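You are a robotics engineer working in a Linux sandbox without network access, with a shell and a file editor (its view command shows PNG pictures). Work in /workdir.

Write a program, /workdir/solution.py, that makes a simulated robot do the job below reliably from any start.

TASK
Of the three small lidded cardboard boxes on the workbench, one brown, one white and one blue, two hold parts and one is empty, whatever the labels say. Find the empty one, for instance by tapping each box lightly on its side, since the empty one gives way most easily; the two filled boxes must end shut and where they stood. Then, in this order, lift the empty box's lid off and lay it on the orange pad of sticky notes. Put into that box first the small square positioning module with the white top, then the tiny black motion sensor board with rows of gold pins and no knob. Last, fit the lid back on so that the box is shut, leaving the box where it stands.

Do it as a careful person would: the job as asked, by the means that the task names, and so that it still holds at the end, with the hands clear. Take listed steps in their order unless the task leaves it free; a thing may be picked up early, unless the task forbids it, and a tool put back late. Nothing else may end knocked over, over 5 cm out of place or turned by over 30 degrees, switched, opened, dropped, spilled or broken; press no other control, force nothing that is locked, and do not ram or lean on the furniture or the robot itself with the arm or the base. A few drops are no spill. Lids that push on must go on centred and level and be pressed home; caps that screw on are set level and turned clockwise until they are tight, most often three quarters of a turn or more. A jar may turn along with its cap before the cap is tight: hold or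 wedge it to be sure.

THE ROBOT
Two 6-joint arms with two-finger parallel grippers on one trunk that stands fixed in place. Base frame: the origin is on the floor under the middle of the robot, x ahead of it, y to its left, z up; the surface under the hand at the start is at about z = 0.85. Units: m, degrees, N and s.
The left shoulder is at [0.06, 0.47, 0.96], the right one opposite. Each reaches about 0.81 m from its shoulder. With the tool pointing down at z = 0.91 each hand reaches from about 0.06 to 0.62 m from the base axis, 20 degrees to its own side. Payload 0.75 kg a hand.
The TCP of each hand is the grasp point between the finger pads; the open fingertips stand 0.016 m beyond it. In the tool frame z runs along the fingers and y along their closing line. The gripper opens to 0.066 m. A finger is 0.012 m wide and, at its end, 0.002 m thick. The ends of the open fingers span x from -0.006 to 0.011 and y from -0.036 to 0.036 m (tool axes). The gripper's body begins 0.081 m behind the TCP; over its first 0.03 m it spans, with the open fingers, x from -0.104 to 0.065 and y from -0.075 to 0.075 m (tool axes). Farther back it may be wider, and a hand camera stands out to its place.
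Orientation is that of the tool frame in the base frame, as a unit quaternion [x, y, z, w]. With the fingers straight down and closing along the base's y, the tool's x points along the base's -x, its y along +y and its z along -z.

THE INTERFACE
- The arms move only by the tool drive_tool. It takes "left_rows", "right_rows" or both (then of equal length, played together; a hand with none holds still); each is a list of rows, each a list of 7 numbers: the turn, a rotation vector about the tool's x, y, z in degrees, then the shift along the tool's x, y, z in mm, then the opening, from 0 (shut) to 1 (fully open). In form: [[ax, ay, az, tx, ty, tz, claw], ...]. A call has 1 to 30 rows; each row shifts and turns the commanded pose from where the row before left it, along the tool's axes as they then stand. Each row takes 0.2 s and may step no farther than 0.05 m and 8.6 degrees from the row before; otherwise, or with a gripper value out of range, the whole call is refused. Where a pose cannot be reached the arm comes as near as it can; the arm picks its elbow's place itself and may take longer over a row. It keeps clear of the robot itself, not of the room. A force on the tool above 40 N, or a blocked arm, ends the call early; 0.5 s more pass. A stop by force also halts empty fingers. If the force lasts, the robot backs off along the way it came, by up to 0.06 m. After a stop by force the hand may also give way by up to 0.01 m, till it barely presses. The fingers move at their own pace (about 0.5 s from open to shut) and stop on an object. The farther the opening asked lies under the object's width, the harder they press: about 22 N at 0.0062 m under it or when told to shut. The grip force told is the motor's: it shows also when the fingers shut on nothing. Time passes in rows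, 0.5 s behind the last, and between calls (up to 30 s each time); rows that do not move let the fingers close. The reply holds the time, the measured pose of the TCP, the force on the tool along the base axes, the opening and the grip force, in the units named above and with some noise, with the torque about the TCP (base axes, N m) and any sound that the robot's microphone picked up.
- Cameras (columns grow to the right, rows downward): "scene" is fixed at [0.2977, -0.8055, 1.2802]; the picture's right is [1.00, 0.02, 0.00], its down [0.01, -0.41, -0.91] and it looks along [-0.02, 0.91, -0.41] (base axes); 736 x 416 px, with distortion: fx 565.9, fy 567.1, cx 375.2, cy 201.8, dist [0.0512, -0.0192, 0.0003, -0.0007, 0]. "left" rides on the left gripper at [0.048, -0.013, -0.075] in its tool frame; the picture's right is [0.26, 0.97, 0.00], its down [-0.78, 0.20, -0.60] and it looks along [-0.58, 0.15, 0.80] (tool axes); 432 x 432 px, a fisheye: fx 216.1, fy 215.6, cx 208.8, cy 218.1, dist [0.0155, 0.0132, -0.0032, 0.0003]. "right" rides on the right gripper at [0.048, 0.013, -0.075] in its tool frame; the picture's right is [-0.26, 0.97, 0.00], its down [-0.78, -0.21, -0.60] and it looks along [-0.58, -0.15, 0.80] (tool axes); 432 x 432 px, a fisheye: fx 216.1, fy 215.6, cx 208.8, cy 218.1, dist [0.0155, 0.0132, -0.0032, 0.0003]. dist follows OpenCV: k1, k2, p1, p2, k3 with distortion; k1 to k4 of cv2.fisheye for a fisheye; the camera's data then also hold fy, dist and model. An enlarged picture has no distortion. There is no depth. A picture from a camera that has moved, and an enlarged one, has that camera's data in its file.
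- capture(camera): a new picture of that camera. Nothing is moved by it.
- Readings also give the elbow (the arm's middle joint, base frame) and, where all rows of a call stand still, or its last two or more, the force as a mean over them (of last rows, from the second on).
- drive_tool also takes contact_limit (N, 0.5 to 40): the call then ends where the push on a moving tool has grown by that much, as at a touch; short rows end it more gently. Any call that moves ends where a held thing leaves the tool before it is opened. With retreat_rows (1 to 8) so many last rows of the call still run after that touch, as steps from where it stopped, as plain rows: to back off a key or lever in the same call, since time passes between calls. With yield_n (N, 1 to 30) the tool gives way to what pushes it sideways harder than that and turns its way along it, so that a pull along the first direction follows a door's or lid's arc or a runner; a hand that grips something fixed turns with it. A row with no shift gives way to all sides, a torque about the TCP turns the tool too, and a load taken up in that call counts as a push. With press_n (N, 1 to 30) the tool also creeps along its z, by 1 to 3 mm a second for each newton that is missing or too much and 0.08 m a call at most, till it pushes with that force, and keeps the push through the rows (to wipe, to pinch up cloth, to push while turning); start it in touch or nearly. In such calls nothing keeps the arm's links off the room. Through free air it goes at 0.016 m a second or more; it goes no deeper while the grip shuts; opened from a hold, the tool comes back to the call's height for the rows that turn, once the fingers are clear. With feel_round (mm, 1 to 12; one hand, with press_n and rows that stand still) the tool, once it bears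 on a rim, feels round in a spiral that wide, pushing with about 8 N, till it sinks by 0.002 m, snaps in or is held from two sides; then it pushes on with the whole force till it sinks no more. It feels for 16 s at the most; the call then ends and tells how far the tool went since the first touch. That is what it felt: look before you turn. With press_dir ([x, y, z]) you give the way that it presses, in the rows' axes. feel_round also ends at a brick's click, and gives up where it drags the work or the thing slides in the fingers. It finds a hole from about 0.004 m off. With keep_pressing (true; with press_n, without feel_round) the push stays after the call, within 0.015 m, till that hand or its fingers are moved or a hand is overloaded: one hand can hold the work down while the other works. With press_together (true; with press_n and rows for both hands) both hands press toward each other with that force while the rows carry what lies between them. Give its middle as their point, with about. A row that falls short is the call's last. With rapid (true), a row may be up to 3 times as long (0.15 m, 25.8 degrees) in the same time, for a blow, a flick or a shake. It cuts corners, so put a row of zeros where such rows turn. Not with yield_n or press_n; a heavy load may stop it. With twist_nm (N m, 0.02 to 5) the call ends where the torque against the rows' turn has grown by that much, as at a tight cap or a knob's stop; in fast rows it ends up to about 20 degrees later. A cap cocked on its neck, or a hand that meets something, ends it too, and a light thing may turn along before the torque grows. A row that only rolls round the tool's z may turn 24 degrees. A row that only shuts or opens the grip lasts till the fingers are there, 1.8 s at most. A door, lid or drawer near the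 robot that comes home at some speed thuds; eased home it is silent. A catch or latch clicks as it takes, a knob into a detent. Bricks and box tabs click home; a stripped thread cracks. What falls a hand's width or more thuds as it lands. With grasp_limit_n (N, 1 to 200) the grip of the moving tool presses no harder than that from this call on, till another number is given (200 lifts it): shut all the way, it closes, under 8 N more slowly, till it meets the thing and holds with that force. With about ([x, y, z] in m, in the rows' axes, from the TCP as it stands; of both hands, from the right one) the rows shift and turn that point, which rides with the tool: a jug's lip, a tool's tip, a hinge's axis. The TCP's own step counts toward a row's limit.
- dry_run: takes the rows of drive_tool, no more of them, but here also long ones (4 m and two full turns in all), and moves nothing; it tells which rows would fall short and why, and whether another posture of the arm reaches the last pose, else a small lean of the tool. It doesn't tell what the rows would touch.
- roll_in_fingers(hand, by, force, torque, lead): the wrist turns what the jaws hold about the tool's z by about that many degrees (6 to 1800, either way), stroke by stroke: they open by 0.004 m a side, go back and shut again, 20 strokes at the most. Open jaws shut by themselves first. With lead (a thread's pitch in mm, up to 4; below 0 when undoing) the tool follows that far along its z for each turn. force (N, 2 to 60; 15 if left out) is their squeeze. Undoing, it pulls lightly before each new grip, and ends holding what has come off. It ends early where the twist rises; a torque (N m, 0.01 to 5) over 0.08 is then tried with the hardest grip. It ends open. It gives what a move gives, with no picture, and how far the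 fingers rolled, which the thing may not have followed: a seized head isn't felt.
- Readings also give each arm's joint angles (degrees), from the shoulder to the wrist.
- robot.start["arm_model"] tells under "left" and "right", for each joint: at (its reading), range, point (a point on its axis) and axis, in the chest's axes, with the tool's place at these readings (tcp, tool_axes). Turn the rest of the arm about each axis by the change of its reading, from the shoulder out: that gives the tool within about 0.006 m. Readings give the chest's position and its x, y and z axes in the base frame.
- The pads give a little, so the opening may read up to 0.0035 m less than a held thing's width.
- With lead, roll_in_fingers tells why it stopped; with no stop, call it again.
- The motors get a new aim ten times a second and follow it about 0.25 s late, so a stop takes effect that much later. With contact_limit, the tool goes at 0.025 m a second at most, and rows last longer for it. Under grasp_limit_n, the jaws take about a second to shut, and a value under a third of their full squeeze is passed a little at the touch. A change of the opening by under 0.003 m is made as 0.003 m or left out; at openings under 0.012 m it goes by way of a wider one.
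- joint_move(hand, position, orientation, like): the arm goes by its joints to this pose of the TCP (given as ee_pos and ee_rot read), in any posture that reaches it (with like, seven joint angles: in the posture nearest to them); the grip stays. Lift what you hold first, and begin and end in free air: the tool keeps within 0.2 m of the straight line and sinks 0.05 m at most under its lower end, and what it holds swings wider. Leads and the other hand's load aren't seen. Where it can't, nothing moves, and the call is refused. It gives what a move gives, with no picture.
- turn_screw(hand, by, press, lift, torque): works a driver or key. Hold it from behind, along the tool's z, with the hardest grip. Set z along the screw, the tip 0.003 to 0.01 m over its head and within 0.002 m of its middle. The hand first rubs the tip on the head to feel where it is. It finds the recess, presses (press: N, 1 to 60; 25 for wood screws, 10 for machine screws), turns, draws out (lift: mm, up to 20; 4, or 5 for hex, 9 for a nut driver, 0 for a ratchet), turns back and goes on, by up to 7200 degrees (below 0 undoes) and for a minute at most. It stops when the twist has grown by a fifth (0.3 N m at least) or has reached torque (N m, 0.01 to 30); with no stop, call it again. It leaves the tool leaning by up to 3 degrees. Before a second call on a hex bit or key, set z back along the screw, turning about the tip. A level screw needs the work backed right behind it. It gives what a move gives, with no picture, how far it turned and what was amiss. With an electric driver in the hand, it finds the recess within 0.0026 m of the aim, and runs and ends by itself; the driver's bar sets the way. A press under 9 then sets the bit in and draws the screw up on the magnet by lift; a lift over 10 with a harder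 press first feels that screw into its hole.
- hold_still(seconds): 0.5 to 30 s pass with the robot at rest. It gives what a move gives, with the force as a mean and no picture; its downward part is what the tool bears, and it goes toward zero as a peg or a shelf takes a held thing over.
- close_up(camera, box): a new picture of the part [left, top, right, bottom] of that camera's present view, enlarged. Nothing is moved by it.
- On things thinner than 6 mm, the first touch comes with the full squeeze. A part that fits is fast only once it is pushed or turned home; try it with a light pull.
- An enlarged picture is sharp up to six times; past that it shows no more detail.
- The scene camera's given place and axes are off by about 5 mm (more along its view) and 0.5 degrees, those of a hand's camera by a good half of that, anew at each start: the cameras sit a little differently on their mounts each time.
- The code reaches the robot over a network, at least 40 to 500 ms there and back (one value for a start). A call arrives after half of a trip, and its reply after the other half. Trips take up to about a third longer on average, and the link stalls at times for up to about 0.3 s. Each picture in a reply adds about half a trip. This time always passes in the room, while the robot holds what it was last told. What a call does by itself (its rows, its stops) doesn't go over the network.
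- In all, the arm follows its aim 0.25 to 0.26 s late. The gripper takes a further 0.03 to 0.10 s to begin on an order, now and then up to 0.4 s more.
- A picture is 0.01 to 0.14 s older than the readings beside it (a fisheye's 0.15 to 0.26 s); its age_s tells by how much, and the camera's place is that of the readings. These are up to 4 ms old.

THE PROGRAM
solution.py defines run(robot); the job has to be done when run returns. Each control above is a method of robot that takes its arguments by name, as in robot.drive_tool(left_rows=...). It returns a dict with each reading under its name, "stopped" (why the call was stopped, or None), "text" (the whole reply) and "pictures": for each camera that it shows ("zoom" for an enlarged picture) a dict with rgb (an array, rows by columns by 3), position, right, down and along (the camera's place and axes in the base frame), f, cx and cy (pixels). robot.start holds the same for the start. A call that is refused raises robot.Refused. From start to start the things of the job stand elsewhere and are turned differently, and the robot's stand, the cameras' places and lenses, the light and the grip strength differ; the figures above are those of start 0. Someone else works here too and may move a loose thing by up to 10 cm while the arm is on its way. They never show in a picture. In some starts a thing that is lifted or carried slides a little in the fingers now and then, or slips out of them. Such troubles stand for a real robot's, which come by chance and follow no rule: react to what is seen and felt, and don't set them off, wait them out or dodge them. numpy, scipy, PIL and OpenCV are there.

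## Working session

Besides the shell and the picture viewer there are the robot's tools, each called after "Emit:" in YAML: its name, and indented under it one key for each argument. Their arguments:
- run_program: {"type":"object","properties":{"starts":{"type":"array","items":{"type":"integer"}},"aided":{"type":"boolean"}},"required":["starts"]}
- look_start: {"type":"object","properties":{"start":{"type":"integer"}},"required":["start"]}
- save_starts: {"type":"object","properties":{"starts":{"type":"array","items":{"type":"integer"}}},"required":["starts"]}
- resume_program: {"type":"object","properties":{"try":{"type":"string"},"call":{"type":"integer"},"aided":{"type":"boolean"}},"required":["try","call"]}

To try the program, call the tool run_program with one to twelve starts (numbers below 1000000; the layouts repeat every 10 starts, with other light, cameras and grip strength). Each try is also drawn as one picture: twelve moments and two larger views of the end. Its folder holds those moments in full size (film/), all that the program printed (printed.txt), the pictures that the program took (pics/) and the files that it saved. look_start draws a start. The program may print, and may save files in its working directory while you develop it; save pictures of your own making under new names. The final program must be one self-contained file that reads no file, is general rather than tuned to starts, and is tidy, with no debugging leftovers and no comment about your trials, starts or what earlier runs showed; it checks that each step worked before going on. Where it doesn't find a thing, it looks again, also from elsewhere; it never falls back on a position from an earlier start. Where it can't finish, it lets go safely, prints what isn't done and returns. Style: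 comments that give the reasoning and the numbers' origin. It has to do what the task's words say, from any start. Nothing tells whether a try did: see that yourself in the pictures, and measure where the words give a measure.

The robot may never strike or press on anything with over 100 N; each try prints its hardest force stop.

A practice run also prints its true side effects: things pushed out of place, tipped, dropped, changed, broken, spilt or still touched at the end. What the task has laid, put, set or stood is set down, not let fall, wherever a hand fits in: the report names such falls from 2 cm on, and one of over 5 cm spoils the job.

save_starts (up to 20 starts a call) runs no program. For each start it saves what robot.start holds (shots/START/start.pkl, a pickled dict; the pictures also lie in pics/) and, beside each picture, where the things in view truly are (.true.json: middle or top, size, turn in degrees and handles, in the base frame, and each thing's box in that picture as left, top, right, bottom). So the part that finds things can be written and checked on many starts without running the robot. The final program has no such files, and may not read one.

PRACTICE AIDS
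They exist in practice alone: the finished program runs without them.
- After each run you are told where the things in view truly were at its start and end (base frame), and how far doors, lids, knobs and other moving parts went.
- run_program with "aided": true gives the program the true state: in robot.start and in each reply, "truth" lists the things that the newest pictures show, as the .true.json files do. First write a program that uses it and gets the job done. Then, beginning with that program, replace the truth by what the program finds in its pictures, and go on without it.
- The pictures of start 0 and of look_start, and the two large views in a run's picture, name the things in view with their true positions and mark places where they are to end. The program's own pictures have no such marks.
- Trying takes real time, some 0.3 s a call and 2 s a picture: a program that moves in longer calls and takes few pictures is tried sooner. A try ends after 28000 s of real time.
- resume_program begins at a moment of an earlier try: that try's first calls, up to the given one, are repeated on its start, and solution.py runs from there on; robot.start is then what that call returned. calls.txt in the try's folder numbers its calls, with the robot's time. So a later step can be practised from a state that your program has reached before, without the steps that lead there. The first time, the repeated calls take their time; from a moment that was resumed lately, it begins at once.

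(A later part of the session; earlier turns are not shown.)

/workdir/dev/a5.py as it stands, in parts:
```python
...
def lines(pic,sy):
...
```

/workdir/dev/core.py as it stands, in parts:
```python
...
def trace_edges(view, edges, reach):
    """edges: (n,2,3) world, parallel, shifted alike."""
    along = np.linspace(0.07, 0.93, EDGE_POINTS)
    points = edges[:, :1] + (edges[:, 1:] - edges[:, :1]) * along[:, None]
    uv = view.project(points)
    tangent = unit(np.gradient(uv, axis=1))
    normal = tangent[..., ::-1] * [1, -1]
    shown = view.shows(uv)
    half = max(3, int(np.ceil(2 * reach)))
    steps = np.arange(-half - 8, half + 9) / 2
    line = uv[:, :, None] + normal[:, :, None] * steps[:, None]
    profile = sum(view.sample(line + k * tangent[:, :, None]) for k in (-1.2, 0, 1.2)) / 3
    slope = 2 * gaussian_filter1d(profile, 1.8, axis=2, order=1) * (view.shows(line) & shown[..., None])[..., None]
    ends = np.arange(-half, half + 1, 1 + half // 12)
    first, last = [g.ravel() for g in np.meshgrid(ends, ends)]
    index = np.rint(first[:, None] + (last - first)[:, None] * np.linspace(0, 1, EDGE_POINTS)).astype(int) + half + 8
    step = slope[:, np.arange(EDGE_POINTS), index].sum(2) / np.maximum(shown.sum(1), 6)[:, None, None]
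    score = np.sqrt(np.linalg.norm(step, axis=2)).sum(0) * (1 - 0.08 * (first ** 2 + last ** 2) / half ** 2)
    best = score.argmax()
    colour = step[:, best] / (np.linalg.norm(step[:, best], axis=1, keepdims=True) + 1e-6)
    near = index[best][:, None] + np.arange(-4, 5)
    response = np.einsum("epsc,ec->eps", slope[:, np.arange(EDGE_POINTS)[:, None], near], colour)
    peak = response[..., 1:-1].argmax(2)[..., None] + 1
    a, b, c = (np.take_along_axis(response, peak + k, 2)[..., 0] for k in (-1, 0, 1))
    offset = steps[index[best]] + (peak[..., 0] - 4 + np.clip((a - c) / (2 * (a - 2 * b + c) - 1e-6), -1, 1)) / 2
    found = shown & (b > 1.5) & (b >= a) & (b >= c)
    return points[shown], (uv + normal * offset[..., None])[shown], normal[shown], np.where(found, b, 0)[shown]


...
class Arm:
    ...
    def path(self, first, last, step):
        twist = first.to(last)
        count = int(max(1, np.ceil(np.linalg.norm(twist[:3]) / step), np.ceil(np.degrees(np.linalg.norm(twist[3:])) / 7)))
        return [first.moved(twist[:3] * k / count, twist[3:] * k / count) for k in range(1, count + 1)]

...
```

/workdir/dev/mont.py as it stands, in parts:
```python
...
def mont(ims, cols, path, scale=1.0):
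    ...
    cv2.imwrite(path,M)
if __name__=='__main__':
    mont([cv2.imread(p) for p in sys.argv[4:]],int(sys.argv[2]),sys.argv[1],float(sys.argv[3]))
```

View /workdir/dev/m1.png

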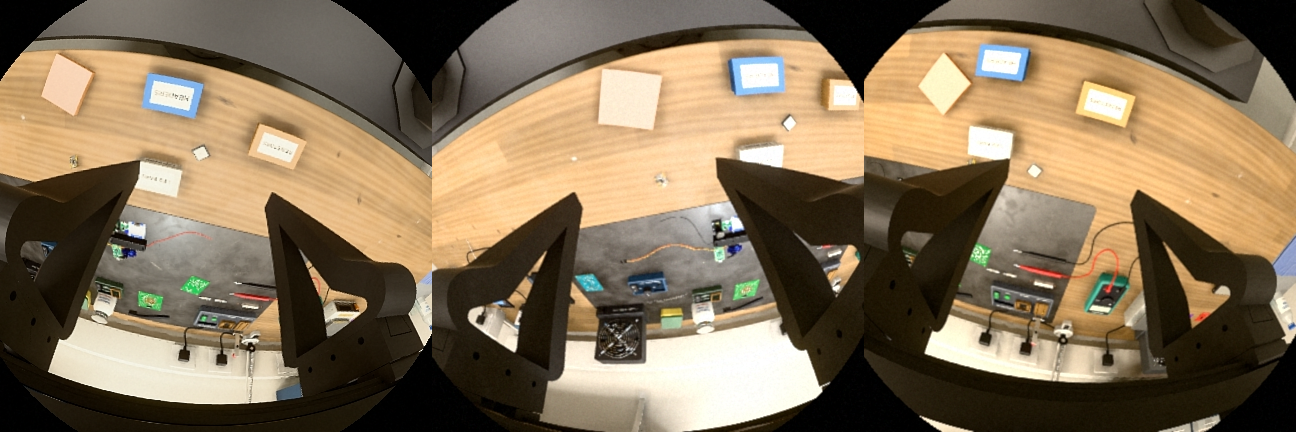

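```bash
cd /workdir
cat > dev/p1_geometry.py <<'EOF'
import cv2
import numpy as np
from scipy.ndimage import gaussian_filter1d
from scipy.optimize import least_squares
from scipy.spatial.transform import Rotation

MM = 0.001
DEG = np.pi / 180
UP = np.array([0.0, 0.0, 1.0])

# The things of the job: length, width and height. A thing's pose is that of the middle of its top.
BENCH = 0.85
BOX = np.array([70, 44, 22]) * MM
LID = np.array([74, 48, 8]) * MM
LABEL = np.array([54, 30, 0]) * MM
PAD = np.array([76, 76, 10]) * MM
MODULE = np.array([22, 23, 6]) * MM
SENSOR = np.array([18, 23, 13]) * MM
CARD = 1.5 * MM                     # thickness of the boxes' walls and floors
SHUT_TOP = BENCH + 23 * MM          # top of a lid that is fully on


class Trouble(Exception):
    """A step did not work out; the message says what was seen or felt."""


# ---------------------------------------------------------------- geometry

def turn(vector):
    return Rotation.from_rotvec(vector).as_matrix()


def turn_vector(matrix):
    return Rotation.from_matrix(matrix).as_rotvec()


def unit(v):
    return v / np.linalg.norm(v, axis=-1, keepdims=True)


def apart(a, b):
    """Level distance between two points."""
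    return np.hypot(a[0] - b[0], a[1] - b[1])


class Pose:
    """A place p and axes R. Calling it maps points from these axes to the outer ones."""

    def __init__(self, p=(0, 0, 0), R=np.eye(3)):
        self.p, self.R = np.array(p, float), np.array(R, float)

    def __call__(self, points):
        return np.asarray(points) @ self.R.T + self.p

    def __matmul__(self, other):
        return Pose(self(other.p), self.R @ other.R)

    def inverse(self):
        return Pose(-self.R.T @ self.p, self.R.T)

    def moved(self, twist):
        """Shifted by twist[:3] and turned on the spot by the rotation vector twist[3:]."""
        return Pose(self.p + twist[:3], turn(twist[3:]) @ self.R)

    def to(self, other):
        """The twist that moves this pose to the other."""
        return np.r_[other.p - self.p, turn_vector(other.R @ self.R.T)]

    def raised(self, height):
        return Pose(self.p + UP * height, self.R)

    def spun(self, angle):
        return Pose(self.p, self.R @ turn(UP * angle))

    def spun_toward(self, other, period=np.pi):
        """Of the poses that look alike on a symmetric thing, the one turned most like the other."""
        return self.spun(np.round((self.inverse() @ other).yaw / period) * period)

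    @property
    def yaw(self):
        return np.arctan2(self.R[1, 0], self.R[0, 0])

    @property
    def tilt(self):
        return np.arccos(min(1.0, abs(self.R[2, 2])))


def flat(point, yaw, z=None):
    return Pose((point[0], point[1], point[2] if z is None else z), turn(UP * yaw))


def hand(point, heading, lean=0.0):
    """Fingers down at a point, the tool's x (the camera's side) toward the heading, and the
    wrist leaning that way about the closing line."""
    return Pose(point, turn(UP * heading) @ turn([0, lean, 0]) @ np.diag([1, -1, -1]))


def corners(size, z=0.0):
    return np.array([[1, 1, 0], [-1, 1, 0], [-1, -1, 0], [1, -1, 0]]) * size / 2 + UP * z


def block(size):
    return np.r_[corners(size), corners(size, -size[2])]


def sides(size, z=0.0):
    return np.stack([corners(size, z), np.roll(corners(size, z), -1, 0)], 1)


EOF
cat > dev/p2_vision.py <<'EOF'
# ---------------------------------------------------------------- measuring in pictures

class View:
    """A picture with the pose of its camera."""

    def __init__(self, picture, pose):
        self.rgb = picture["rgb"].astype(np.float32)
        self.pose = pose
        self.f = np.array([picture["f"], picture.get("fy", picture["f"])])
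        self.c = np.array([picture["cx"], picture["cy"]])
        self.dist = np.array(picture["dist"]) if picture.get("model") == "fisheye" else None
        self.hidden = np.zeros(self.rgb.shape[:2], np.uint8)

    def project(self, points):
        q = (np.asarray(points) - self.pose.p) @ self.pose.R
        if self.dist is None:
            return q[..., :2] / np.maximum(q[..., 2:], MM) * self.f + self.c
        r = np.hypot(q[..., :1], q[..., 1:2]) + 1e-12
        angle = np.arctan2(r, q[..., 2:])
        return q[..., :2] / r * angle * np.polyval(np.r_[self.dist[::-1], 1], angle ** 2) * self.f + self.c

    def pixel_size(self, point):
        return np.linalg.norm(point - self.pose.p) / self.f[0]

    def sample(self, uv, image=None):
        image = self.rgb if image is None else image
        grid = uv.reshape(-1, uv.shape[-2], 2).astype(np.float32)
        values = cv2.remap(image, grid, None, cv2.INTER_LINEAR, borderMode=cv2.BORDER_REPLICATE)
        return values.reshape(uv.shape[:-1] + image.shape[2:])

    def hide(self, points):
        """Marks the outline of a convex body, a finger or what it holds, as not to be looked at."""
        hull = cv2.convexHull(np.clip(self.project(points), -9999, 9999).astype(np.int32))
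        cv2.fillConvexPoly(self.hidden, hull, 1)
        cv2.polylines(self.hidden, [hull], True, 1, 7)

    def shows(self, uv):
        inside = (uv > 2).all(-1) & (uv < np.array(self.hidden.shape[::-1]) - 3).all(-1)
        index = np.where(inside[..., None], uv, 0).round().astype(int)
        return inside & (self.hidden[index[..., 1], index[..., 0]] == 0)


class Plan:
    """A view redrawn as seen from straight above: the plane of a pose, with columns along its x."""

    def __init__(self, view, pose, half, pitch):
        self.pose, self.pitch = pose, pitch
        self.middle = np.round(np.ones(2) * half / pitch).astype(int)
        self.points = self.at(np.stack(np.meshgrid(*[np.arange(2 * n + 1) for n in self.middle]), -1))
        uv = view.project(self.points)
        blur = max(0.1, 0.4 * pitch / view.pixel_size(pose.p))    # so that no detail falls between samples
        self.rgb, self.shown = view.sample(uv, cv2.GaussianBlur(view.rgb, (0, 0), blur)), view.shows(uv)

    def at(self, pixels):
        return self.pose.p + (pixels - self.middle) * self.pitch @ self.pose.R[:, :2].T


def find_rectangles(plan, size, count=1):
    """The best places for a rectangle of this size, as (score from 0 to 1, pose).

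    A side scores by how steadily the colour steps across it, however faint the step, since brown
    card and orange paper differ little from the wood. All four sides have to score, which the
    wood's grain, running one way only, does not."""
    rgb = cv2.GaussianBlur(plan.rgb, (0, 0), 0.8)
    shown = cv2.erode(plan.shown.astype(np.float32), np.ones((5, 5)))
    length, width = size[:2] / plan.pitch
    best, yaws = np.zeros((2,) + shown.shape, np.float32)
    for yaw in np.arange(0, 90 if abs(length - width) < 0.1 * length else 180, 5):
        spin = cv2.getRotationMatrix2D(plan.middle.astype(float), float(yaw), 1)
        image, mask = (cv2.warpAffine(a, spin, shown.shape[::-1]) for a in (rgb, shown))
        score = 1
        for axis, across, along in ((1, length, width), (0, width, length)):
            step = np.gradient(image, axis=axis)
            # Steps well over the grain of the picture, some 3 grey levels, all count alike.
            step *= (mask / (np.sqrt(np.einsum("ijk,ijk->ij", step, step)) + 3))[..., None]
            step = cv2.blur(step, np.roll((int(0.45 * along) * 2 + 1, 1), axis).tolist())
            side = np.sqrt(np.einsum("ijk,ijk->ij", step, step))
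            score = score * np.roll(side, round(across / 2), axis) * np.roll(side, -round(across / 2), axis)
        score = cv2.warpAffine(score ** 0.25, spin, shown.shape[::-1], flags=cv2.INTER_LINEAR + cv2.WARP_INVERSE_MAP)
        yaws[score > best] = yaw
        best = np.maximum(best, score)
    found = []
    for _ in range(count):
        _, score, _, (column, row) = cv2.minMaxLoc(best)
        found.append((score, flat(plan.at(np.array([column, row])), plan.pose.yaw + yaws[row, column] * DEG)))
        cv2.circle(best, (column, row), int(0.8 * width), 0, -1)
    return found


def trace_edges(view, edges, reach):
    """Looks for parallel edges up to `reach` pixels from where they are expected, all shifted alike
    so that none is taken for its neighbour. Returns points on them, the pixels where these were
    found, the normals there and the strength of the step (0 where none was found)."""
    count = 24
    points = edges[:, :1] + (edges[:, 1:] - edges[:, :1]) * np.linspace(0.07, 0.93, count)[:, None]
    uv = view.project(points)
    tangent = unit(np.gradient(uv, axis=1))
    normal = tangent[..., ::-1] * [1, -1]
    shown = view.shows(uv)

    # The colour's slope across the edges, in steps of half a pixel.
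    half = max(3, int(np.ceil(2 * reach)))
    steps = np.arange(-half - 8, half + 9) / 2
    line = uv[:, :, None] + normal[:, :, None] * steps[:, None]
    profile = sum(view.sample(line + k * tangent[:, :, None]) for k in (-1.2, 0, 1.2)) / 3
    slope = 2 * gaussian_filter1d(profile, 1.8, axis=2, order=1) * (view.shows(line) & shown[..., None])[..., None]

    # The straight line along which the colour steps most, with a slight liking for the nearer.
    ends = np.arange(-half, half + 1, 1 + half // 12)
    first, last = (grid.ravel() for grid in np.meshgrid(ends, ends))
    index = np.rint(np.linspace(first, last, count, axis=1)).astype(int) + half + 8
    step = slope[:, np.arange(count), index].sum(2) / np.maximum(shown.sum(1), 6)[:, None, None]
    best = (np.sqrt(np.linalg.norm(step, axis=2)).sum(0) * (1 - 0.08 * (first ** 2 + last ** 2) / half ** 2)).argmax()

    # At each point, the peak of that same step, from a parabola through three samples.
    nearby = slope[:, np.arange(count)[:, None], index[best][:, None] + np.arange(-4, 5)]
    response = np.einsum("epsc,ec->eps", nearby, unit(step[:, best] + 1e-6))
    peak = response[..., 1:-1].argmax(2) + 1
    a, b, c = (np.take_along_axis(response, peak[..., None] + k, 2)[..., 0] for k in (-1, 0, 1))
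    offset = steps[index[best]] + (peak - 4 + np.clip((a - c) / (2 * (a - 2 * b + c) - 1e-6), -1, 1)) / 2
    strength = np.where((b > 1.5) & (b >= a) & (b >= c), b, 0)
    return points[shown], (uv + normal * offset[..., None])[shown], normal[shown], strength[shown]


def fit_outline(views, outline, pose, doubt=(10 * MM, 6 * DEG), reach=3 * MM):
    """Fits a body's edges to views, starting from a pose that is right to about `reach`.

    outline(eye, pixel size) gives the edges that show from a place, in groups of parallel ones;
    doubt tells how far the pose may be off in place and in angle. Returns the pose and the share
    of the edges that was found within a pixel of it."""
    start, doubt = pose, np.repeat(doubt, 3)
    for reach in (reach, 0.4 * reach, 0, 0):
        marks = []
        for view in views:
            pixel = view.pixel_size(pose.p)
            groups = outline(pose.inverse()(view.pose.p), pixel)
            groups = groups if reach else [[edge] for group in groups for edge in group]
            traced = [trace_edges(view, pose(np.array(group)), reach / pixel) for group in groups]
            points, uv, normal, strength = (np.concatenate(part) for part in zip(*traced))
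            marks.append((view, pose.inverse()(points), uv, normal, strength))
        strength = np.concatenate([mark[4] for mark in marks])
        if (strength > 0).sum() < 20:
            return pose, 0.0

        def misfit(trial):
            return np.concatenate([((v.project(trial(p)) - uv) * n).sum(1) for v, p, uv, n, _ in marks])

        for spread in (4, 2, 1, 0.7, 0.5, 0.5):     # in pixels; points far beyond it hardly count
            error = misfit(pose)
            slopes = np.array([(misfit(pose.moved(nudge)) - error) / 1e-6 for nudge in 1e-6 * np.eye(6)])
            weighted = slopes * np.minimum(strength / 8, 1) / (1 + (error / spread) ** 2)
            pose = pose.moved(-np.linalg.solve(weighted @ slopes.T + np.diag(doubt ** -2),
                                               weighted @ error + start.to(pose) / doubt ** 2))
    return pose, float(((abs(misfit(pose)) < 1) & (strength > 0)).mean())


OUTWARD = np.array([[0, 1, 0], [-1, 0, 0], [0, -1, 0], [1, 0, 0]])     # of the four sides()


def block_outline(size, inner=None):
    """The edges of a block, and of a rectangle on its top. A side face's upper and lower edge are
    told apart only where the face is over three pixels high."""
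    def outline(eye, pixel):
        groups = []
        for k, (top, foot) in enumerate(zip(sides(size), sides(size, -size[2]))):
            height = size[2] * OUTWARD[k] @ unit(eye - top.mean(0)) / pixel
            group = [top, foot] if height > 3 else [(top + foot) / 2] if height > 0 else [top]
            groups.append(group + ([] if inner is None else [sides(inner)[k]]))
        return groups
    return outline


EOF
cat > dev/p3_arm.py <<'EOF'
# ---------------------------------------------------------------- the arms

FULL_OPENING = 66 * MM
PINCH = np.array([2.8, 0, 16]) * MM     # midway between the ends of the fingertips, in the tool frame
WRIST = np.array([0, 0, -0.2])          # where the wrist's axes meet, from the arm's model
REACH = 0.58                            # of the wrist from the shoulder; at 0.606 the elbow is straight
MOUNT = Pose(np.array([48.2, 12.8, -74.8]) * MM,        # the right camera; the left one is its mirror image
             np.array([[-0.2560, 0.9667, 0.0], [-0.7759, -0.2056, -0.5964], [-0.5766, -0.1525, 0.8027]]).T)


def finger(width, side, length):
    """Corners of a finger from the pinch: four at its 10 by 2 mm end, four `length` behind them."""
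    end = np.array([[5, -0.1, 0], [-4.9, -0.1, 0], [-4.9, 2, 0], [5, 2, 0]]) * MM + [0, width / 2, 0]
    taper = np.array([[0.203, 0.096, -1], [-0.351, 0.096, -1], [-0.351, 0.426, -1], [0.203, 0.426, -1]])
    return np.r_[end, end + taper * length] * [1, side, 1]


class Arm:
    """One arm with its camera. All its poses are those of the pinch, in a frame that is kept level
    and at the right height by what the camera sees, since the readings are degrees off."""

    JOINTS = [0, 1, 3, 4, 5, 6]         # the readings' third joint does not exist on this arm

    def __init__(self, robot, side):
        self.robot, self.side, self.sign = robot, side, 1 if side == "left" else -1
        model, chest = robot.start["arm_model"][side], np.array(robot.start["chest position"])
        self.model_angles = np.radians(model["at"])[self.JOINTS]
        self.model_points = np.array(model["point"])[self.JOINTS] + chest
        self.model_axes = unit(np.array(model["axis"])[self.JOINTS])
        self.model_tcp = np.array(model["tcp"]) + chest
        self.shoulder = self.model_points[1]
        mirror = np.diag([1, -self.sign, 1])
        self.mount = Pose(mirror @ MOUNT.p, Rotation.from_matrix(mirror @ MOUNT.R * [-self.sign, 1, 1]).as_matrix())
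        self.camera = Pose(-PINCH) @ self.mount
        self.lens = robot.start["pictures"][side]
        self.level, self.rise = np.eye(3), 0.0
        # How far each joint trails its command when it has last turned up and down: first guesses.
        self.lag = np.array([[0.2, 0.5, 0.3, 0.3, 0.3, 0.3], [-0.2, -0.9, -0.3, -0.3, -0.3, -0.3]]) * DEG
        self.opening, self.load = 1.0, None
        self.take(robot.start)
        self.aim = self.read

    def take(self, reply):
        self.reply = reply
        self.read = Pose(reply[self.side + "_ee_pos"], Rotation.from_quat(reply[self.side + "_ee_rot"]).as_matrix())
        self.joints = np.radians(reply[self.side + "_joint angles"])[self.JOINTS]
        self.width = reply[self.side + "_grip_width"]

    def corrected(self, read):
        return Pose(read.p + UP * self.rise, self.level @ read.R) @ Pose(PINCH)

    def as_read(self, pose):
        tool = pose @ Pose(-PINCH)
        return Pose(tool.p - UP * self.rise, self.level.T @ tool.R)

    @property
    def pose(self):
        return self.corrected(self.read)

    # -- reach

    def stretch(self, pose):
        return np.linalg.norm(self.as_read(pose)(WRIST) - self.shoulder)

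    def angles(self, pose):
        """The tool's swing from upright, its heading and the last joint's roll. The heading is
        counted on from 'away from the shoulder', which the roll cannot pass."""
        axis = np.cross(pose.R[:, 2], UP)
        swing = axis / np.sinc(np.arcsin(min(1.0, np.linalg.norm(axis))) / np.pi)
        away = np.arctan2(*(pose(WRIST) - self.shoulder)[1::-1])
        roll = (Pose(R=turn(-swing) @ pose.R).yaw - away) % (2 * np.pi) - np.pi
        return swing, away + np.pi + roll, roll

    def reaches(self, pose):
        return 0.2 < self.stretch(pose) < REACH and abs(self.angles(pose)[2]) < 150 * DEG

    def leaning(self, pose, about=None):
        """The pose, tipped about a point toward the shoulder as far as needed to be in reach."""
        about = pose.p if about is None else about
        axis = unit(np.cross(UP, self.shoulder - about))
        for angle in np.arange(0, 41, 2) * DEG:
            tipped = Pose(about, turn(axis * angle)) @ Pose(-about) @ pose
            if self.stretch(tipped) < REACH + 5 * MM:
                break
        return tipped

    # -- moving

    def jacobian(self, joints):
        chain, points, axes = Pose(), [], []
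        for point, axis, angle in zip(self.model_points, self.model_axes, joints - self.model_angles):
            points.append(chain(point))
            axes.append(chain.R @ axis)
            chain = chain @ Pose(point, turn(axis * angle)) @ Pose(-point)
        return np.c_[np.cross(axes, chain(self.model_tcp) - points), axes].T

    def between(self, first, last, step):
        """Poses on the straight way, each at most `step` and 7 degrees on from the one before."""
        (swing, heading, _), (last_swing, last_heading, _) = self.angles(first), self.angles(last)
        angle = np.linalg.norm(np.r_[last_swing - swing, last_heading - heading])
        count = int(max(1, np.ceil(np.linalg.norm(last.p - first.p) / step), np.ceil(angle / (7 * DEG))))
        return [Pose(p, turn(s) @ hand(p, h).R) for p, s, h in zip(*(
            np.linspace(a, b, count + 1)[1:] for a, b in ((first.p, last.p), (swing, last_swing), (heading, last_heading))))]

    def send(self, aims, **options):
        """Drives through commanded poses, a row for each. Returns why it was stopped, if it was."""
        for k in range(0, len(aims), 30):
            rows = []
            for aim in aims[k:k + 30]:
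                step = self.aim.inverse() @ aim
                rows.append(np.r_[turn_vector(step.R) / DEG, step.p / MM, self.opening].tolist())
                self.aim = aim
            self.take(self.robot.drive_tool(**{self.side + "_rows": rows}, **options))
            if self.reply["stopped"]:
                self.aim = self.read
                raise Trouble(f"the {self.side} arm was stopped: {self.reply['stopped']}")

    def move(self, *targets, step=25 * MM):
        """Moves through the targets on straight lines.

        Friction holds each joint up to a degree behind its command, which is a centimetre at the
        tool. So each joint's command leads by that lag in the direction in which it turns, and is
        eased back to the middle at the end, lest the joint creep on."""
        way = [self.read]
        for target in targets:
            way += self.between(way[-1], self.as_read(target), step)
        joints, rest = self.joints, self.lag.mean(0)
        run, lead, aims = np.zeros(6), rest, [self.aim]
        for here, there in zip(way, way[1:]):
            jacobian = self.jacobian(joints)
            change = np.linalg.solve(jacobian, here.to(there))
            joints = joints + change
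            run = np.where(run * change > 0, run, 0) + change       # since the joint last turned back
            turning = abs(run) > np.array([0.02, 0.03, 0.03, 0.15, 0.15, 0.2]) * DEG    # 0.3 mm at the tool
            lead = np.where(turning, np.where(run > 0, *self.lag), rest)
            for goal in (here, there) if here is way[0] else (there,):
                aims += self.between(aims[-1], goal.moved(self.jacobian(joints) @ lead), 0.045)
        pushed = aims[-1]
        self.send(aims[1:] + [pushed] * 2 + self.between(pushed, way[-1].moved(self.jacobian(joints) @ rest), 0.045))
        trailing = np.linalg.solve(self.jacobian(self.joints), self.read.to(pushed))
        # A miss of over a degree is no friction: the hand touches something or is at its limit.
        if (abs(trailing - lead) < 1.2 * DEG).all():
            for k in np.flatnonzero(turning):
                self.lag[int(run[k] < 0), k] += (0.7 if abs(run[k]) > 0.3 * DEG else 0.4) * (trailing[k] - lead[k])

    def settle(self, target, tolerance=1.2 * MM):
        """Moves to the target and corrects what is left. Returns whether it got there."""
        for _ in range(6):
            self.move(target, step=10 * MM)
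            miss = self.pose.to(target)
            if max(np.hypot(*miss[:2]), abs(miss[2])) < tolerance and np.linalg.norm(miss[3:]) < DEG:
                return True
        return False

    def grip(self, width, force=200):
        self.opening = min(1.0, width / FULL_OPENING)
        self.send([self.aim] * 4, grasp_limit_n=force)

    # -- seeing

    def view(self, picture):
        view = View(picture, self.pose @ self.camera)
        view.read = self.read
        for side in (-1, 1):
            view.hide(self.pose(finger(self.width, side, 0.05)))
        if self.load is not None:
            view.hide(self.pose(self.load))
        return view

    def wide_view(self):
        return self.view(self.robot.capture(camera=self.side)["pictures"][self.side])

    def close_view(self, points, margin):
        """An enlarged picture that holds the points with a margin. The enlargement covers the
        asked box after undistortion, so that box is solved for."""
        q = (self.pose @ self.camera).inverse()(points)
        depth = np.maximum(q[:, 2:], 0.02)
        wanted = np.r_[((q[:, :2] - margin) / depth).min(0), ((q[:, :2] + margin) / depth).max(0)]
        lens = View(self.lens, Pose())
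        matrix = np.r_[np.c_[np.diag(lens.f), lens.c], [[0, 0, 1]]]

        def window(box):
            border = np.stack(np.meshgrid(np.linspace(box[0], box[2], 3), np.linspace(box[1], box[3], 3)), -1)
            rays = cv2.fisheye.undistortPoints(border.reshape(-1, 1, 2), matrix, lens.dist)[:, 0]
            return np.r_[rays.min(0), rays.max(0)]

        middle = lens.project(np.r_[(wanted[:2] + wanted[2:]) / 2, 1])
        box = least_squares(lambda b: window(b) - wanted, np.r_[middle - 10, middle + 10]).x
        limit = np.array(lens.hidden.shape[::-1])
        low = np.clip(np.rint(box[:2]), 0, limit - 8)
        box = [int(b) for b in np.r_[low, np.clip(np.rint(box[2:]), low + 8, limit)]]
        return self.view(self.robot.close_up(camera=self.side, box=box)["pictures"]["zoom"])

    def calibrate_camera(self):
        """Finds where the camera sits on the hand, to millimetres unknown, from how it sees the
        ends of the open fingers against the bright bench. Returns whether it did."""
        views, edges, rays = [], [], []
        shifts = np.stack(np.meshgrid(*[np.arange(-150, 151, 3)] * 2), -1).reshape(-1, 1, 2)
        for side in (-1, 1):
            view = self.close_view(self.pose(finger(self.width, side, 12 * MM)), 9 * MM)
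            view.pose, view.hidden[:] = self.camera, 0
            outline = finger(self.width, side, 15 * MM)[[[7, 3], [0, 1], [1, 5]]]
            # First the shift in the picture that makes the outline dark inside and bright outside.
            uv = view.project(np.linspace(outline[:, 0], outline[:, 1], 22, axis=1)[:, 1:-1])
            outward = unit(np.gradient(uv, axis=1))[..., ::-1] * [-side, side]
            grey = np.log(cv2.GaussianBlur(view.rgb.mean(2), (0, 0), 2) + 20)
            outside, inside = (view.sample(shifts + (uv + k * outward).reshape(-1, 2), grey) for k in (6, -6))
            shift = shifts[np.minimum(outside - inside, 0.7).mean(1).argmax(), 0]
            tip = outline[1].mean(0)
            ray = view.pose.R @ unit(np.r_[(view.project(tip) + shift - view.c) / view.f, 1])
            views.append(view)
            edges.extend(outline[:, None])
            rays.append((np.eye(3) - np.outer(ray, ray), tip))
        # The camera is where the lines of sight to the two tips meet; the edges then refine that.
        eye = np.linalg.solve(sum(across for across, _ in rays), sum(across @ tip for across, tip in rays))
        fingers, quality = fit_outline(views, lambda *_: edges, Pose(self.camera.p - eye), (5 * MM, 0.1 * DEG), 1.5 * MM)
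        if quality < 0.7 or np.linalg.norm(fingers.p) > 15 * MM:
            return False
        self.camera = fingers.inverse() @ self.camera
        return True

    def set_level(self, top, height):
        """Corrects the frame by a face that is known to be level and at this height, as it was just
        fitted. Returns the face's pose in the corrected frame."""
        seen = self.pose.inverse() @ top
        self.level = turn(np.cross(top.R[:, 2], UP)) @ self.level
        top = self.pose @ seen
        self.rise += height - top.p[2]
        return flat(top.p, top.yaw, height)


EOF
cat > dev/build.sh <<'EOF'
cd /workdir/dev; cat p[0-9]_*.py > lib.py
EOF
sh dev/build.sh; cat > dev/lay.py <<'EOF'
import numpy as np
BY=[-.017,.039,-.039,.044,.111,-.055,.191,.237,.195,-.19]
P=[(.384,-.257),(.293,-.118),(.312,-.309),(.256,-.132),(.315,-.007),(.239,-.156),(.305,.008),(.238,-.037),(.293,.091),(.239,-.439)]
M=[(.415,.071),(.432,.132),(.434,-.06),(.328,.102),(.406,.225),(.329,.006),(.421,.283),(.447,.289),(.418,.274),(.434,-.073)]
S=[(.426,-.13),(.378,-.123),(.426,-.271),(.392,-.116),(.399,-.03),(.421,-.284),(.407,.111),(.431,.107),(.433,.158),(.351,-.277)]
def layout(s):
    k=s%10; x=.05*(k==0); y=BY[k]
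    return {n:np.array(v) for n,v in dict(blue=(.25+x,y,.873),white=(.38+x,y,.873),brown=(.28+x,y+.16,.873),pad=(*P[k],.86),module=(*M[k],.856),sensor=(*S[k],.863)).items()}
EOF
cat > dev/t2.py <<'EOF'
import sys,pickle,time; sys.path.insert(0,'/workdir/dev')
from lib import *; from lay import layout
np.set_printoptions(precision=3,suppress=True,linewidth=200)
class R: pass
for s in range(0,20,2):
    r=R(); r.start=pickle.load(open(f'/workdir/shots/{s}/start.pkl','rb')); L=layout(s)
    for side in('left','right'):
        a=Arm(r,side); v=a.view(r.start['pictures'][side])
        if s==0: 
            p=r.start['pictures'][side]; print(v.pose.p-p['position'],np.degrees(turn_vector(v.pose.R@np.c_[p['right'],p['down'],p['along']].T)))
        out=[]
        for size,z in((LID,SHUT_TOP),(PAD,.86)):
            t=time.time()
            plan=Plan(v,flat(v.pose.p,0,z),.27,.0015)
            for sc,p in find_rectangles(plan,size,4 if size is LID else 2):
                n=min(L,key=lambda n:apart(L[n],p.p)); out.append(f"{n if apart(L[n],p.p)<.03 else '-'} {sc:.2f}")
            out.append('|')
        print(s,side,' '.join(out),round(time.time()-t,2))
EOF
python3 dev/t2.py
```

```text
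[0.001 0.    0.   ] [-0.087 -0.072 -0.011]
0 left brown 0.90 blue 0.86 - 0.70 - 0.62 | blue 0.70 - 0.67 | 0.2
[ 0.     0.001 -0.   ] [-0.119  0.036 -0.012]
0 right blue 0.90 - 0.62 - 0.61 - 0.60 | pad 0.89 - 0.71 | 0.22
2 left brown 0.93 blue 0.92 - 0.71 - 0.64 | blue 0.73 - 0.69 | 0.22
2 right - 0.81 - 0.76 - 0.67 - 0.66 | - 0.70 - 0.66 | 0.22
4 left brown 0.93 white 0.93 blue 0.72 - 0.69 | pad 0.87 brown 0.65 | 0.22
4 right blue 0.92 - 0.69 - 0.68 - 0.65 | pad 0.90 blue 0.74 | 0.18
6 left brown 0.92 blue 0.91 - 0.66 - 0.56 | blue 0.78 brown 0.70 | 0.2
6 right blue 0.91 - 0.59 - 0.58 - 0.54 | pad 0.93 blue 0.74 | 0.2
8 left brown 0.94 blue 0.91 - 0.69 white 0.66 | - 0.84 blue 0.79 | 0.18
8 right - 0.70 - 0.63 - 0.59 - 0.54 | - 0.61 - 0.57 | 0.2
10 left blue 0.93 - 0.71 brown 0.66 - 0.60 | blue 0.74 - 0.67 | 0.2
10 right - 0.87 - 0.61 - 0.59 - 0.56 | pad 0.91 - 0.69 | 0.2
12 left blue 0.92 brown 0.92 - 0.70 - 0.61 | blue 0.75 brown 0.71 | 0.19
12 right - 0.63 - 0.62 - 0.61 - 0.58 | pad 0.92 - 0.55 | 0.2
14 left brown 0.94 blue 0.93 white 0.75 - 0.70 | pad 0.90 blue 0.76 | 0.21
14 right blue 0.92 - 0.65 - 0.55 - 0.55 | pad 0.82 blue 0.75 | 0.2
16 left white 0.93 brown 0.93 blue 0.91 - 0.62 | blue 0.78 brown 0.66 | 0.23
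16 right - 0.70 - 0.61 - 0.60 - 0.54 | - 0.64 - 0.57 | 0.21
18 left brown 0.94 blue 0.92 white 0.76 - 0.67 | pad 0.92 blue 0.77 | 0.21
18 right - 0.74 - 0.64 - 0.61 - 0.58 | - 0.63 - 0.63 | 0.2
```

```bash
cd /workdir && cat > dev/ex2.py <<'EOF'
from lib import *
from lay import layout
import pickle,os
np.set_printoptions(precision=1,suppress=True,linewidth=160)
def start_no(): return int(os.getcwd().split('start')[-1].split('_')[0].split('/')[0])
def fmt(p): return f'{p.p*1000} yaw {np.degrees(p.yaw):.1f} tilt {np.degrees(p.R[:2,2])}'
def keep(name,v,**k):
    v2=View.__new__(View); v2.__dict__.update(v.__dict__); v2.rgb=v.rgb.astype(np.uint8)
    pickle.dump(dict(view=v2,**k),open(name+'.pkl','wb'))
def load(path):
    d=pickle.load(open(path,'rb')); d['view'].rgb=d['view'].rgb.astype(np.float32); return d
def park(a): a.move(hand([.28,.45*a.sign,1.05],np.pi),step=.04)
def sight(a,size,guess,inner=None,margin=.015):
    v=a.close_view(guess(block(size)),margin)
    sc,p=find_rectangles(Plan(v,guess,size[0]/2+.03,.0007),size)[0]
    p,q=fit_outline([v],block_outline(size,inner),p.spun_toward(guess))
    return v,p,q,sc
def fit_lid(arm,grip,box,log=print):
    corner=np.r_[np.sign(box.inverse()(arm.shoulder)[:2]),0]
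    axis=unit(np.cross(UP,corner*BOX[[1,0,2]])); rim=corner*BOX/2
    def at(off,depth,tilt):
        return box@Pose(rim+corner*off*MM-UP*depth*MM,turn(axis*tilt*DEG))@Pose(UP*LID[2]-rim)@grip.inverse()
    def miss(t): return box.R.T@arm.pose.to(t)[:3]*1000*[corner[0],corner[1],1]
    arm.move(at(6,-15,11))
    ok=arm.settle(at(6,-5,11),2*MM); m=[miss(at(6,-5,11))]
    arm.move(at(6,3.5,11),step=.005); m.append(miss(at(6,3.5,11)))
    arm.move(at(-2,3.5,11),step=.003); m.append(miss(at(-2,3.5,11)))
    arm.move(*[at(-2-4*k,3.5+1.5*k,11*(1-k)) for k in np.linspace(0,1,7)[1:]]); m.append(miss(at(-6,5,0)))
    arm.move(at(0,5.5,0),step=.004); m.append(miss(at(0,5.5,0)))
    arm.move(at(0,9,0),step=.004); m.append(miss(at(0,9,0)))
    log('   miss',ok,*m)
EOF
cat > solution.py <<'EOF'
import sys; sys.path.insert(0,'/workdir/dev')
from ex2 import *
def run(robot):
    L=layout(start_no()); arms=[Arm(robot,s) for s in('left','right')]
    for a in arms: park(a)
    for a in arms:
        for k,y in enumerate((.08,.3)):
            a.move(a.leaning(hand([.33,y*a.sign,1.03],np.pi)),step=.04); keep(f'survey_{a.side}{k}',a.wide_view())
        print('cal',a.calibrate_camera(),end=' '); park(a)
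    res=[]
    for name in('white','blue','brown','pad','module','sensor'):
        c=L[name]; a=min(arms,key=lambda a:apart(a.shoulder,c))
        for b in arms:
            if b is not a and apart(b.pose.p,[.28,.45*b.sign])>.02: b.move(b.pose.raised(.03)); park(b)
        hd=a.sign*np.pi/2
        if name in('pad','module','sensor'):
            for k,h in enumerate((.07,.025)):
                a.move(a.leaning(hand(c+UP*h,np.pi),c)); size=PAD if name=='pad' else np.array([.04,.04,.01])
                if k==0: keep(f'{name}_wide',a.wide_view(),c=c)
                keep(f'{name}{k}',a.close_view(flat(c,0)(block(size)),.015 if name=='pad' else .008),c=c)
            a.move(a.leaning(hand(c+UP*.07,np.pi),c)); continue
        lid=flat(c,hd); lean=next(l for l in np.arange(0,30,3)*DEG if a.reaches(hand(c,hd,l)))
        G=hand(-UP*.007,0,lean)
        peek=lambda lid: a.leaning(lid@G@Pose([-.025,.055*a.sign,-.04]),lid.p)
        a.move(peek(lid).raised(.02)); a.move(peek(lid))
        v,p,q,sc=sight(a,LID,lid,LABEL); keep(f'{name}_far',v,p=p); print('\n'+name,'far',fmt(p),f'{q:.2f} {sc:.2f}'); far=lid=a.set_level(p,SHUT_TOP); r1=lid.p-a.pose.p
        a.settle((lid@G).raised(.03),2*MM)
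        v,p,q,sc=sight(a,LID,lid,LABEL,.008); keep(f'{name}_near',v,p=p); print('  near',fmt(p),f'{q:.2f} {sc:.2f}'); lid=a.set_level(p,SHUT_TOP)
        pic=robot.capture(camera=a.side)['pictures'][a.side]; print('  creep',(pic['position']-(a.read@a.mount).p)*1000)
        ok=a.settle(lid@G); a.grip(0,6); w=a.width
        a.move((lid@G).raised(.012),step=.005); a.move((lid@G).raised(.03))
        v,p,q,sc=sight(a,LID,a.pose@G.inverse(),LABEL,.006); keep(f'{name}_held',v,p=p); grip=a.pose.inverse()@p
        print('  held',ok,w,fmt(G@grip),f'{q:.2f}'); a.load=grip(block(LID))
        box=lid.raised(-.001)
        a.move(peek(lid)); keep(f'{name}_open',a.close_view(box(block(BOX)),.008),p=box,arm=a.pose)
        fit_lid(a,grip,box); a.grip(.062); a.load=None
        a.move((lid@G).raised(.03)); a.grip(.066)
        v,p,q,sc=sight(a,LID,lid,LABEL,.008); keep(f'{name}_after',v,p=p); d=lid.inverse()@p; print('  after',fmt(d),f'{q:.2f}')
        res.append(f'{name} {d.p*1000} {np.degrees(d.tilt):.1f}')
        a.move((lid@G).raised(.06))
    print('\n'.join(res))
EOF
```

```text
(no output)
```

Emit:
run_program:
  starts: [16]

```text
start 16: the program ran to its end; ended at 180 s after 113 calls; force stops 0; side effects: none; picture: runs/012_start16/film.png
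truly, at the start (base frame, m): box lid middle [0.38, 0.191, 0.869], turned -90.0 degrees; sticky notes middle [0.305, 0.008, 0.855], turned -172.0 degrees; positioning module middle [0.421, 0.283, 0.853], turned -79.0 degrees; parts box middle [0.38, 0.191, 0.861], turned -90.0 degrees; motion sensor board middle [0.407, 0.111, 0.856], turned 137.0 degrees; brass tip cleaner middle [0.56, -0.56, 0.863], turned -90.0 degrees; soldering iron middle [0.629, -0.475, 0.891], turned 0.0 degrees; box lid middle [0.28, 0.351, 0.869], turned -90.0 degrees; box lid middle [0.25, 0.191, 0.869], turned -90.0 degrees; solder wire middle [0.538, -0.652, 0.876]; parts box middle [0.28, 0.351, 0.861], turned -90.0 degrees; iron cord middle [0.552, -0.632, 0.857]; parts box middle [0.25, 0.191, 0.861], turned -90.0 degrees; solder spool middle [0.57, -0.655, 0.888], turned to -0.0 degrees (shut 0.0, open 360.0); solder reel stand middle [0.57, -0.655, 0.874], turned -90.0 degrees; header board middle [0.63, -0.345, 0.858], turned -90.0 degrees
truly, at the end (base frame, m): 
truly, parts that move: solder spool turns from 0 (shut) to 360 (open) degrees: -0 at the start, -0 to -0 on the way, -0 at the end; servo tester switch turns from -12 (shut) to 12 (open) degrees: -12 at the start, -12 to -12 on the way, -12 at the end; encoder knob turns from 0 (shut) to 360 (open) degrees: 0 at the start, 0 to 0 on the way, 0 at the end
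cal True cal True 
white far [377.1 195.6 874.3] yaw 93.1 tilt [0.6 0.8] 0.65 0.57
  near [379.3 189.1 873.6] yaw 93.4 tilt [-0.1 -0.3] 0.99 0.95
  creep [ 1.2  0.3 -0.9]
  held True 0.048 [ 0.7 -0.   0.6] yaw 0.1 tilt [ 0.2 -0. ] 0.90
   miss True [-0.1  0.5 -0.8] [ 1.3  0.  -1. ] [ 1.  -0.6 -0. ] [ 1.1  0.9 -2.1] [0.8 1.4 0.7] [-0.1  0.9 -0.7]
  after [-0.5 -0.7 -0.1] yaw -0.2 tilt [-0.2  0. ] 1.00

blue far [247.7 185.4 873. ] yaw 93.2 tilt [-0.3  0.1] 0.94 0.53
  near [247.7 188.6 872.4] yaw 93.4 tilt [ 0.4 -0.2] 1.00 0.92
  creep [ 0.9  0.4 -0.4]
  held True 0.048 [ 1.1  0.  -0.6] yaw 0.3 tilt [-0.1 -0.5] 1.00
   miss True [-1.2  0.3  0.6] [-0.  -0.   0.8] [ 1.3  0.9 -1.2] [ 1.2  0.6 -2. ] [ 0.7  0.  -0.9] [-0.1 -0.1 -1.8]
  after [0.  0.2 0. ] yaw -0.0 tilt [0.1 0.2] 1.00

brown far [278.  355.3 872.4] yaw 93.2 tilt [-0.4  0.2] 0.62 0.63
  near [279.4 348.8 873.2] yaw 93.6 tilt [ 0.1 -0.1] 0.98 0.91
  creep [ 0.9  0.6 -0.6]
  held True 0.048 [ 0.5 -0.  -0.6] yaw -0.0 tilt [0.1 0.3] 0.92
   miss True [ 0.6 -1.1  0.2] [ 0.5 -1.   0.3] [-0.3 -0.9  1. ] [1.1 0.1 0.3] [ 0.4  0.9 -0.7] [ 0.2  0.4 -1.1]
  after [-0.9 -0.5 -0.4] yaw -0.2 tilt [0.1 0.2] 1.00
white [-0.5 -0.7 -0.1] 0.2
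blue [0.  0.2 0. ] 0.2
brown [-0.9 -0.5 -0.4] 0.3
```

```bash
cd /workdir && cat > dev/show.py <<'EOF'
import sys; sys.path.insert(0,'/workdir/dev')
from ex2 import *; from mont import mont
import glob
def im(path):
    v=load(path)['view']; i=v.rgb[...,::-1].astype(np.uint8).copy()
    cs,_=cv2.findContours(v.hidden,cv2.RETR_LIST,cv2.CHAIN_APPROX_NONE); cv2.drawContours(i,cs,-1,(0,255,0),1)
    cv2.putText(i,path.split('start')[-1][:-4],(3,14),0,.5,(0,0,255),1); return i
if __name__=='__main__':
    mont([im(p) for g in sys.argv[4:] for p in sorted(glob.glob(g))],int(sys.argv[2]),sys.argv[1],float(sys.argv[3]))
EOF
R=runs/012_start16; python3 dev/show.py dev/m1.png 4 0.8 "$R/*_far.pkl" "$R/pad1.pkl" "$R/*_open.pkl" "$R/pad0.pkl" "$R/module?.pkl" "$R/sensor?.pkl"
```

```text
(no output)
```

View /workdir/dev/m1.png

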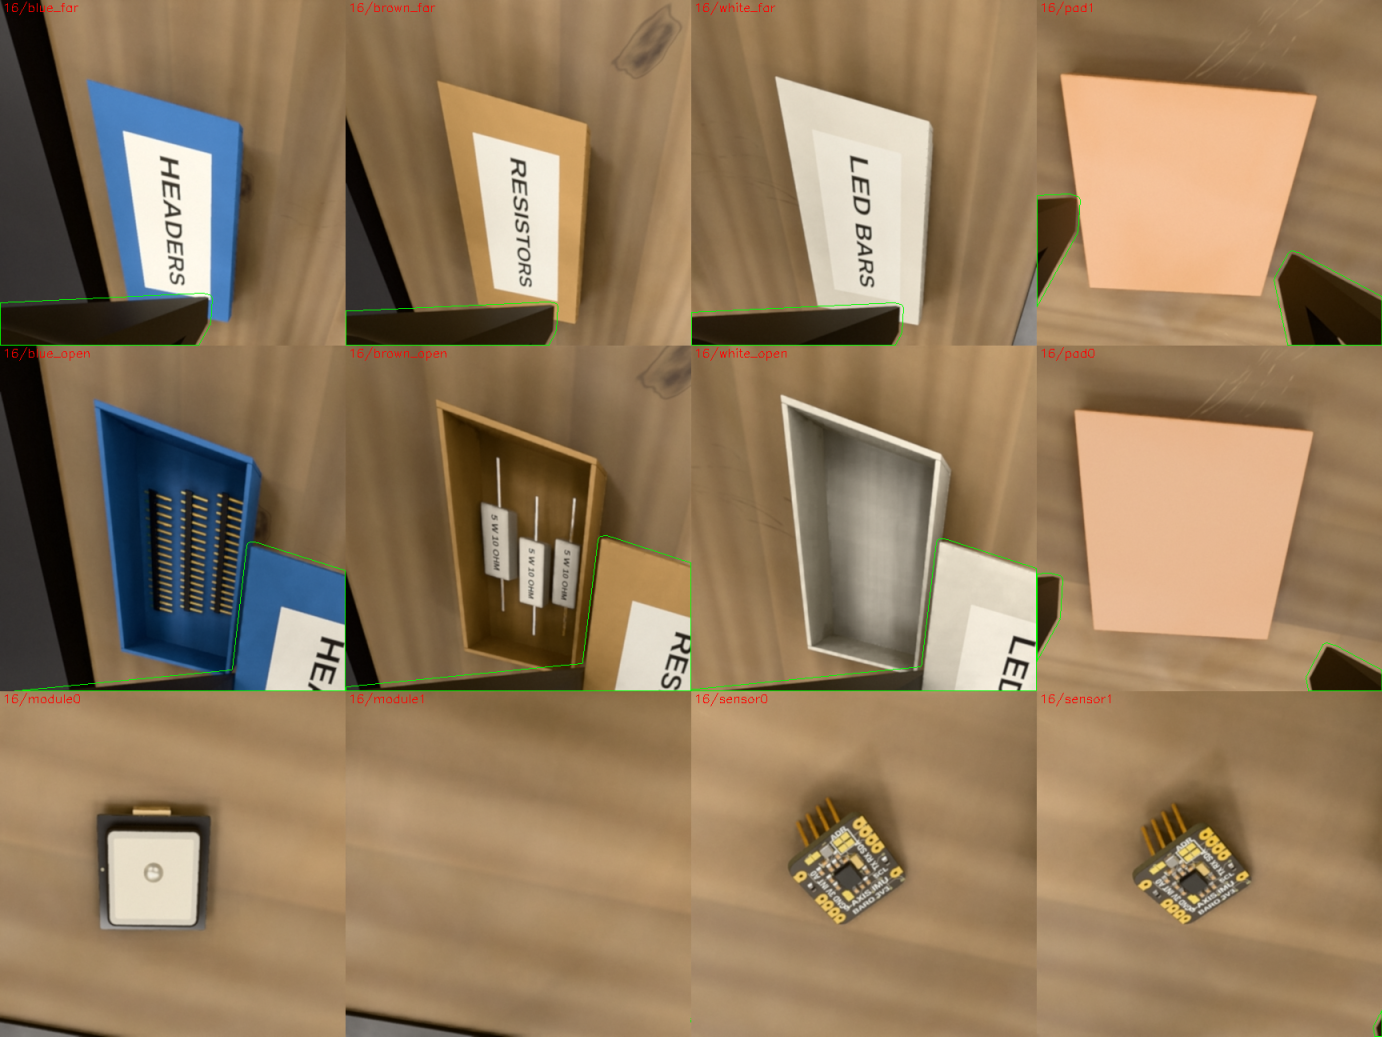

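```bash
cd /workdir && R=runs/012_start16; ls $R/film; python3 dev/show.py dev/m1.png 3 1 "$R/module_wide.pkl" "$R/sensor_wide.pkl" "$R/sensor1.pkl"
```

```text
00_0s.png
01_14s.png
02_35s.png
03_48s.png
04_61s.png
05_77s.png
06_91s.png
07_110s.png
08_124s.png
09_139s.png
10_168s.png
11_180s.png
```

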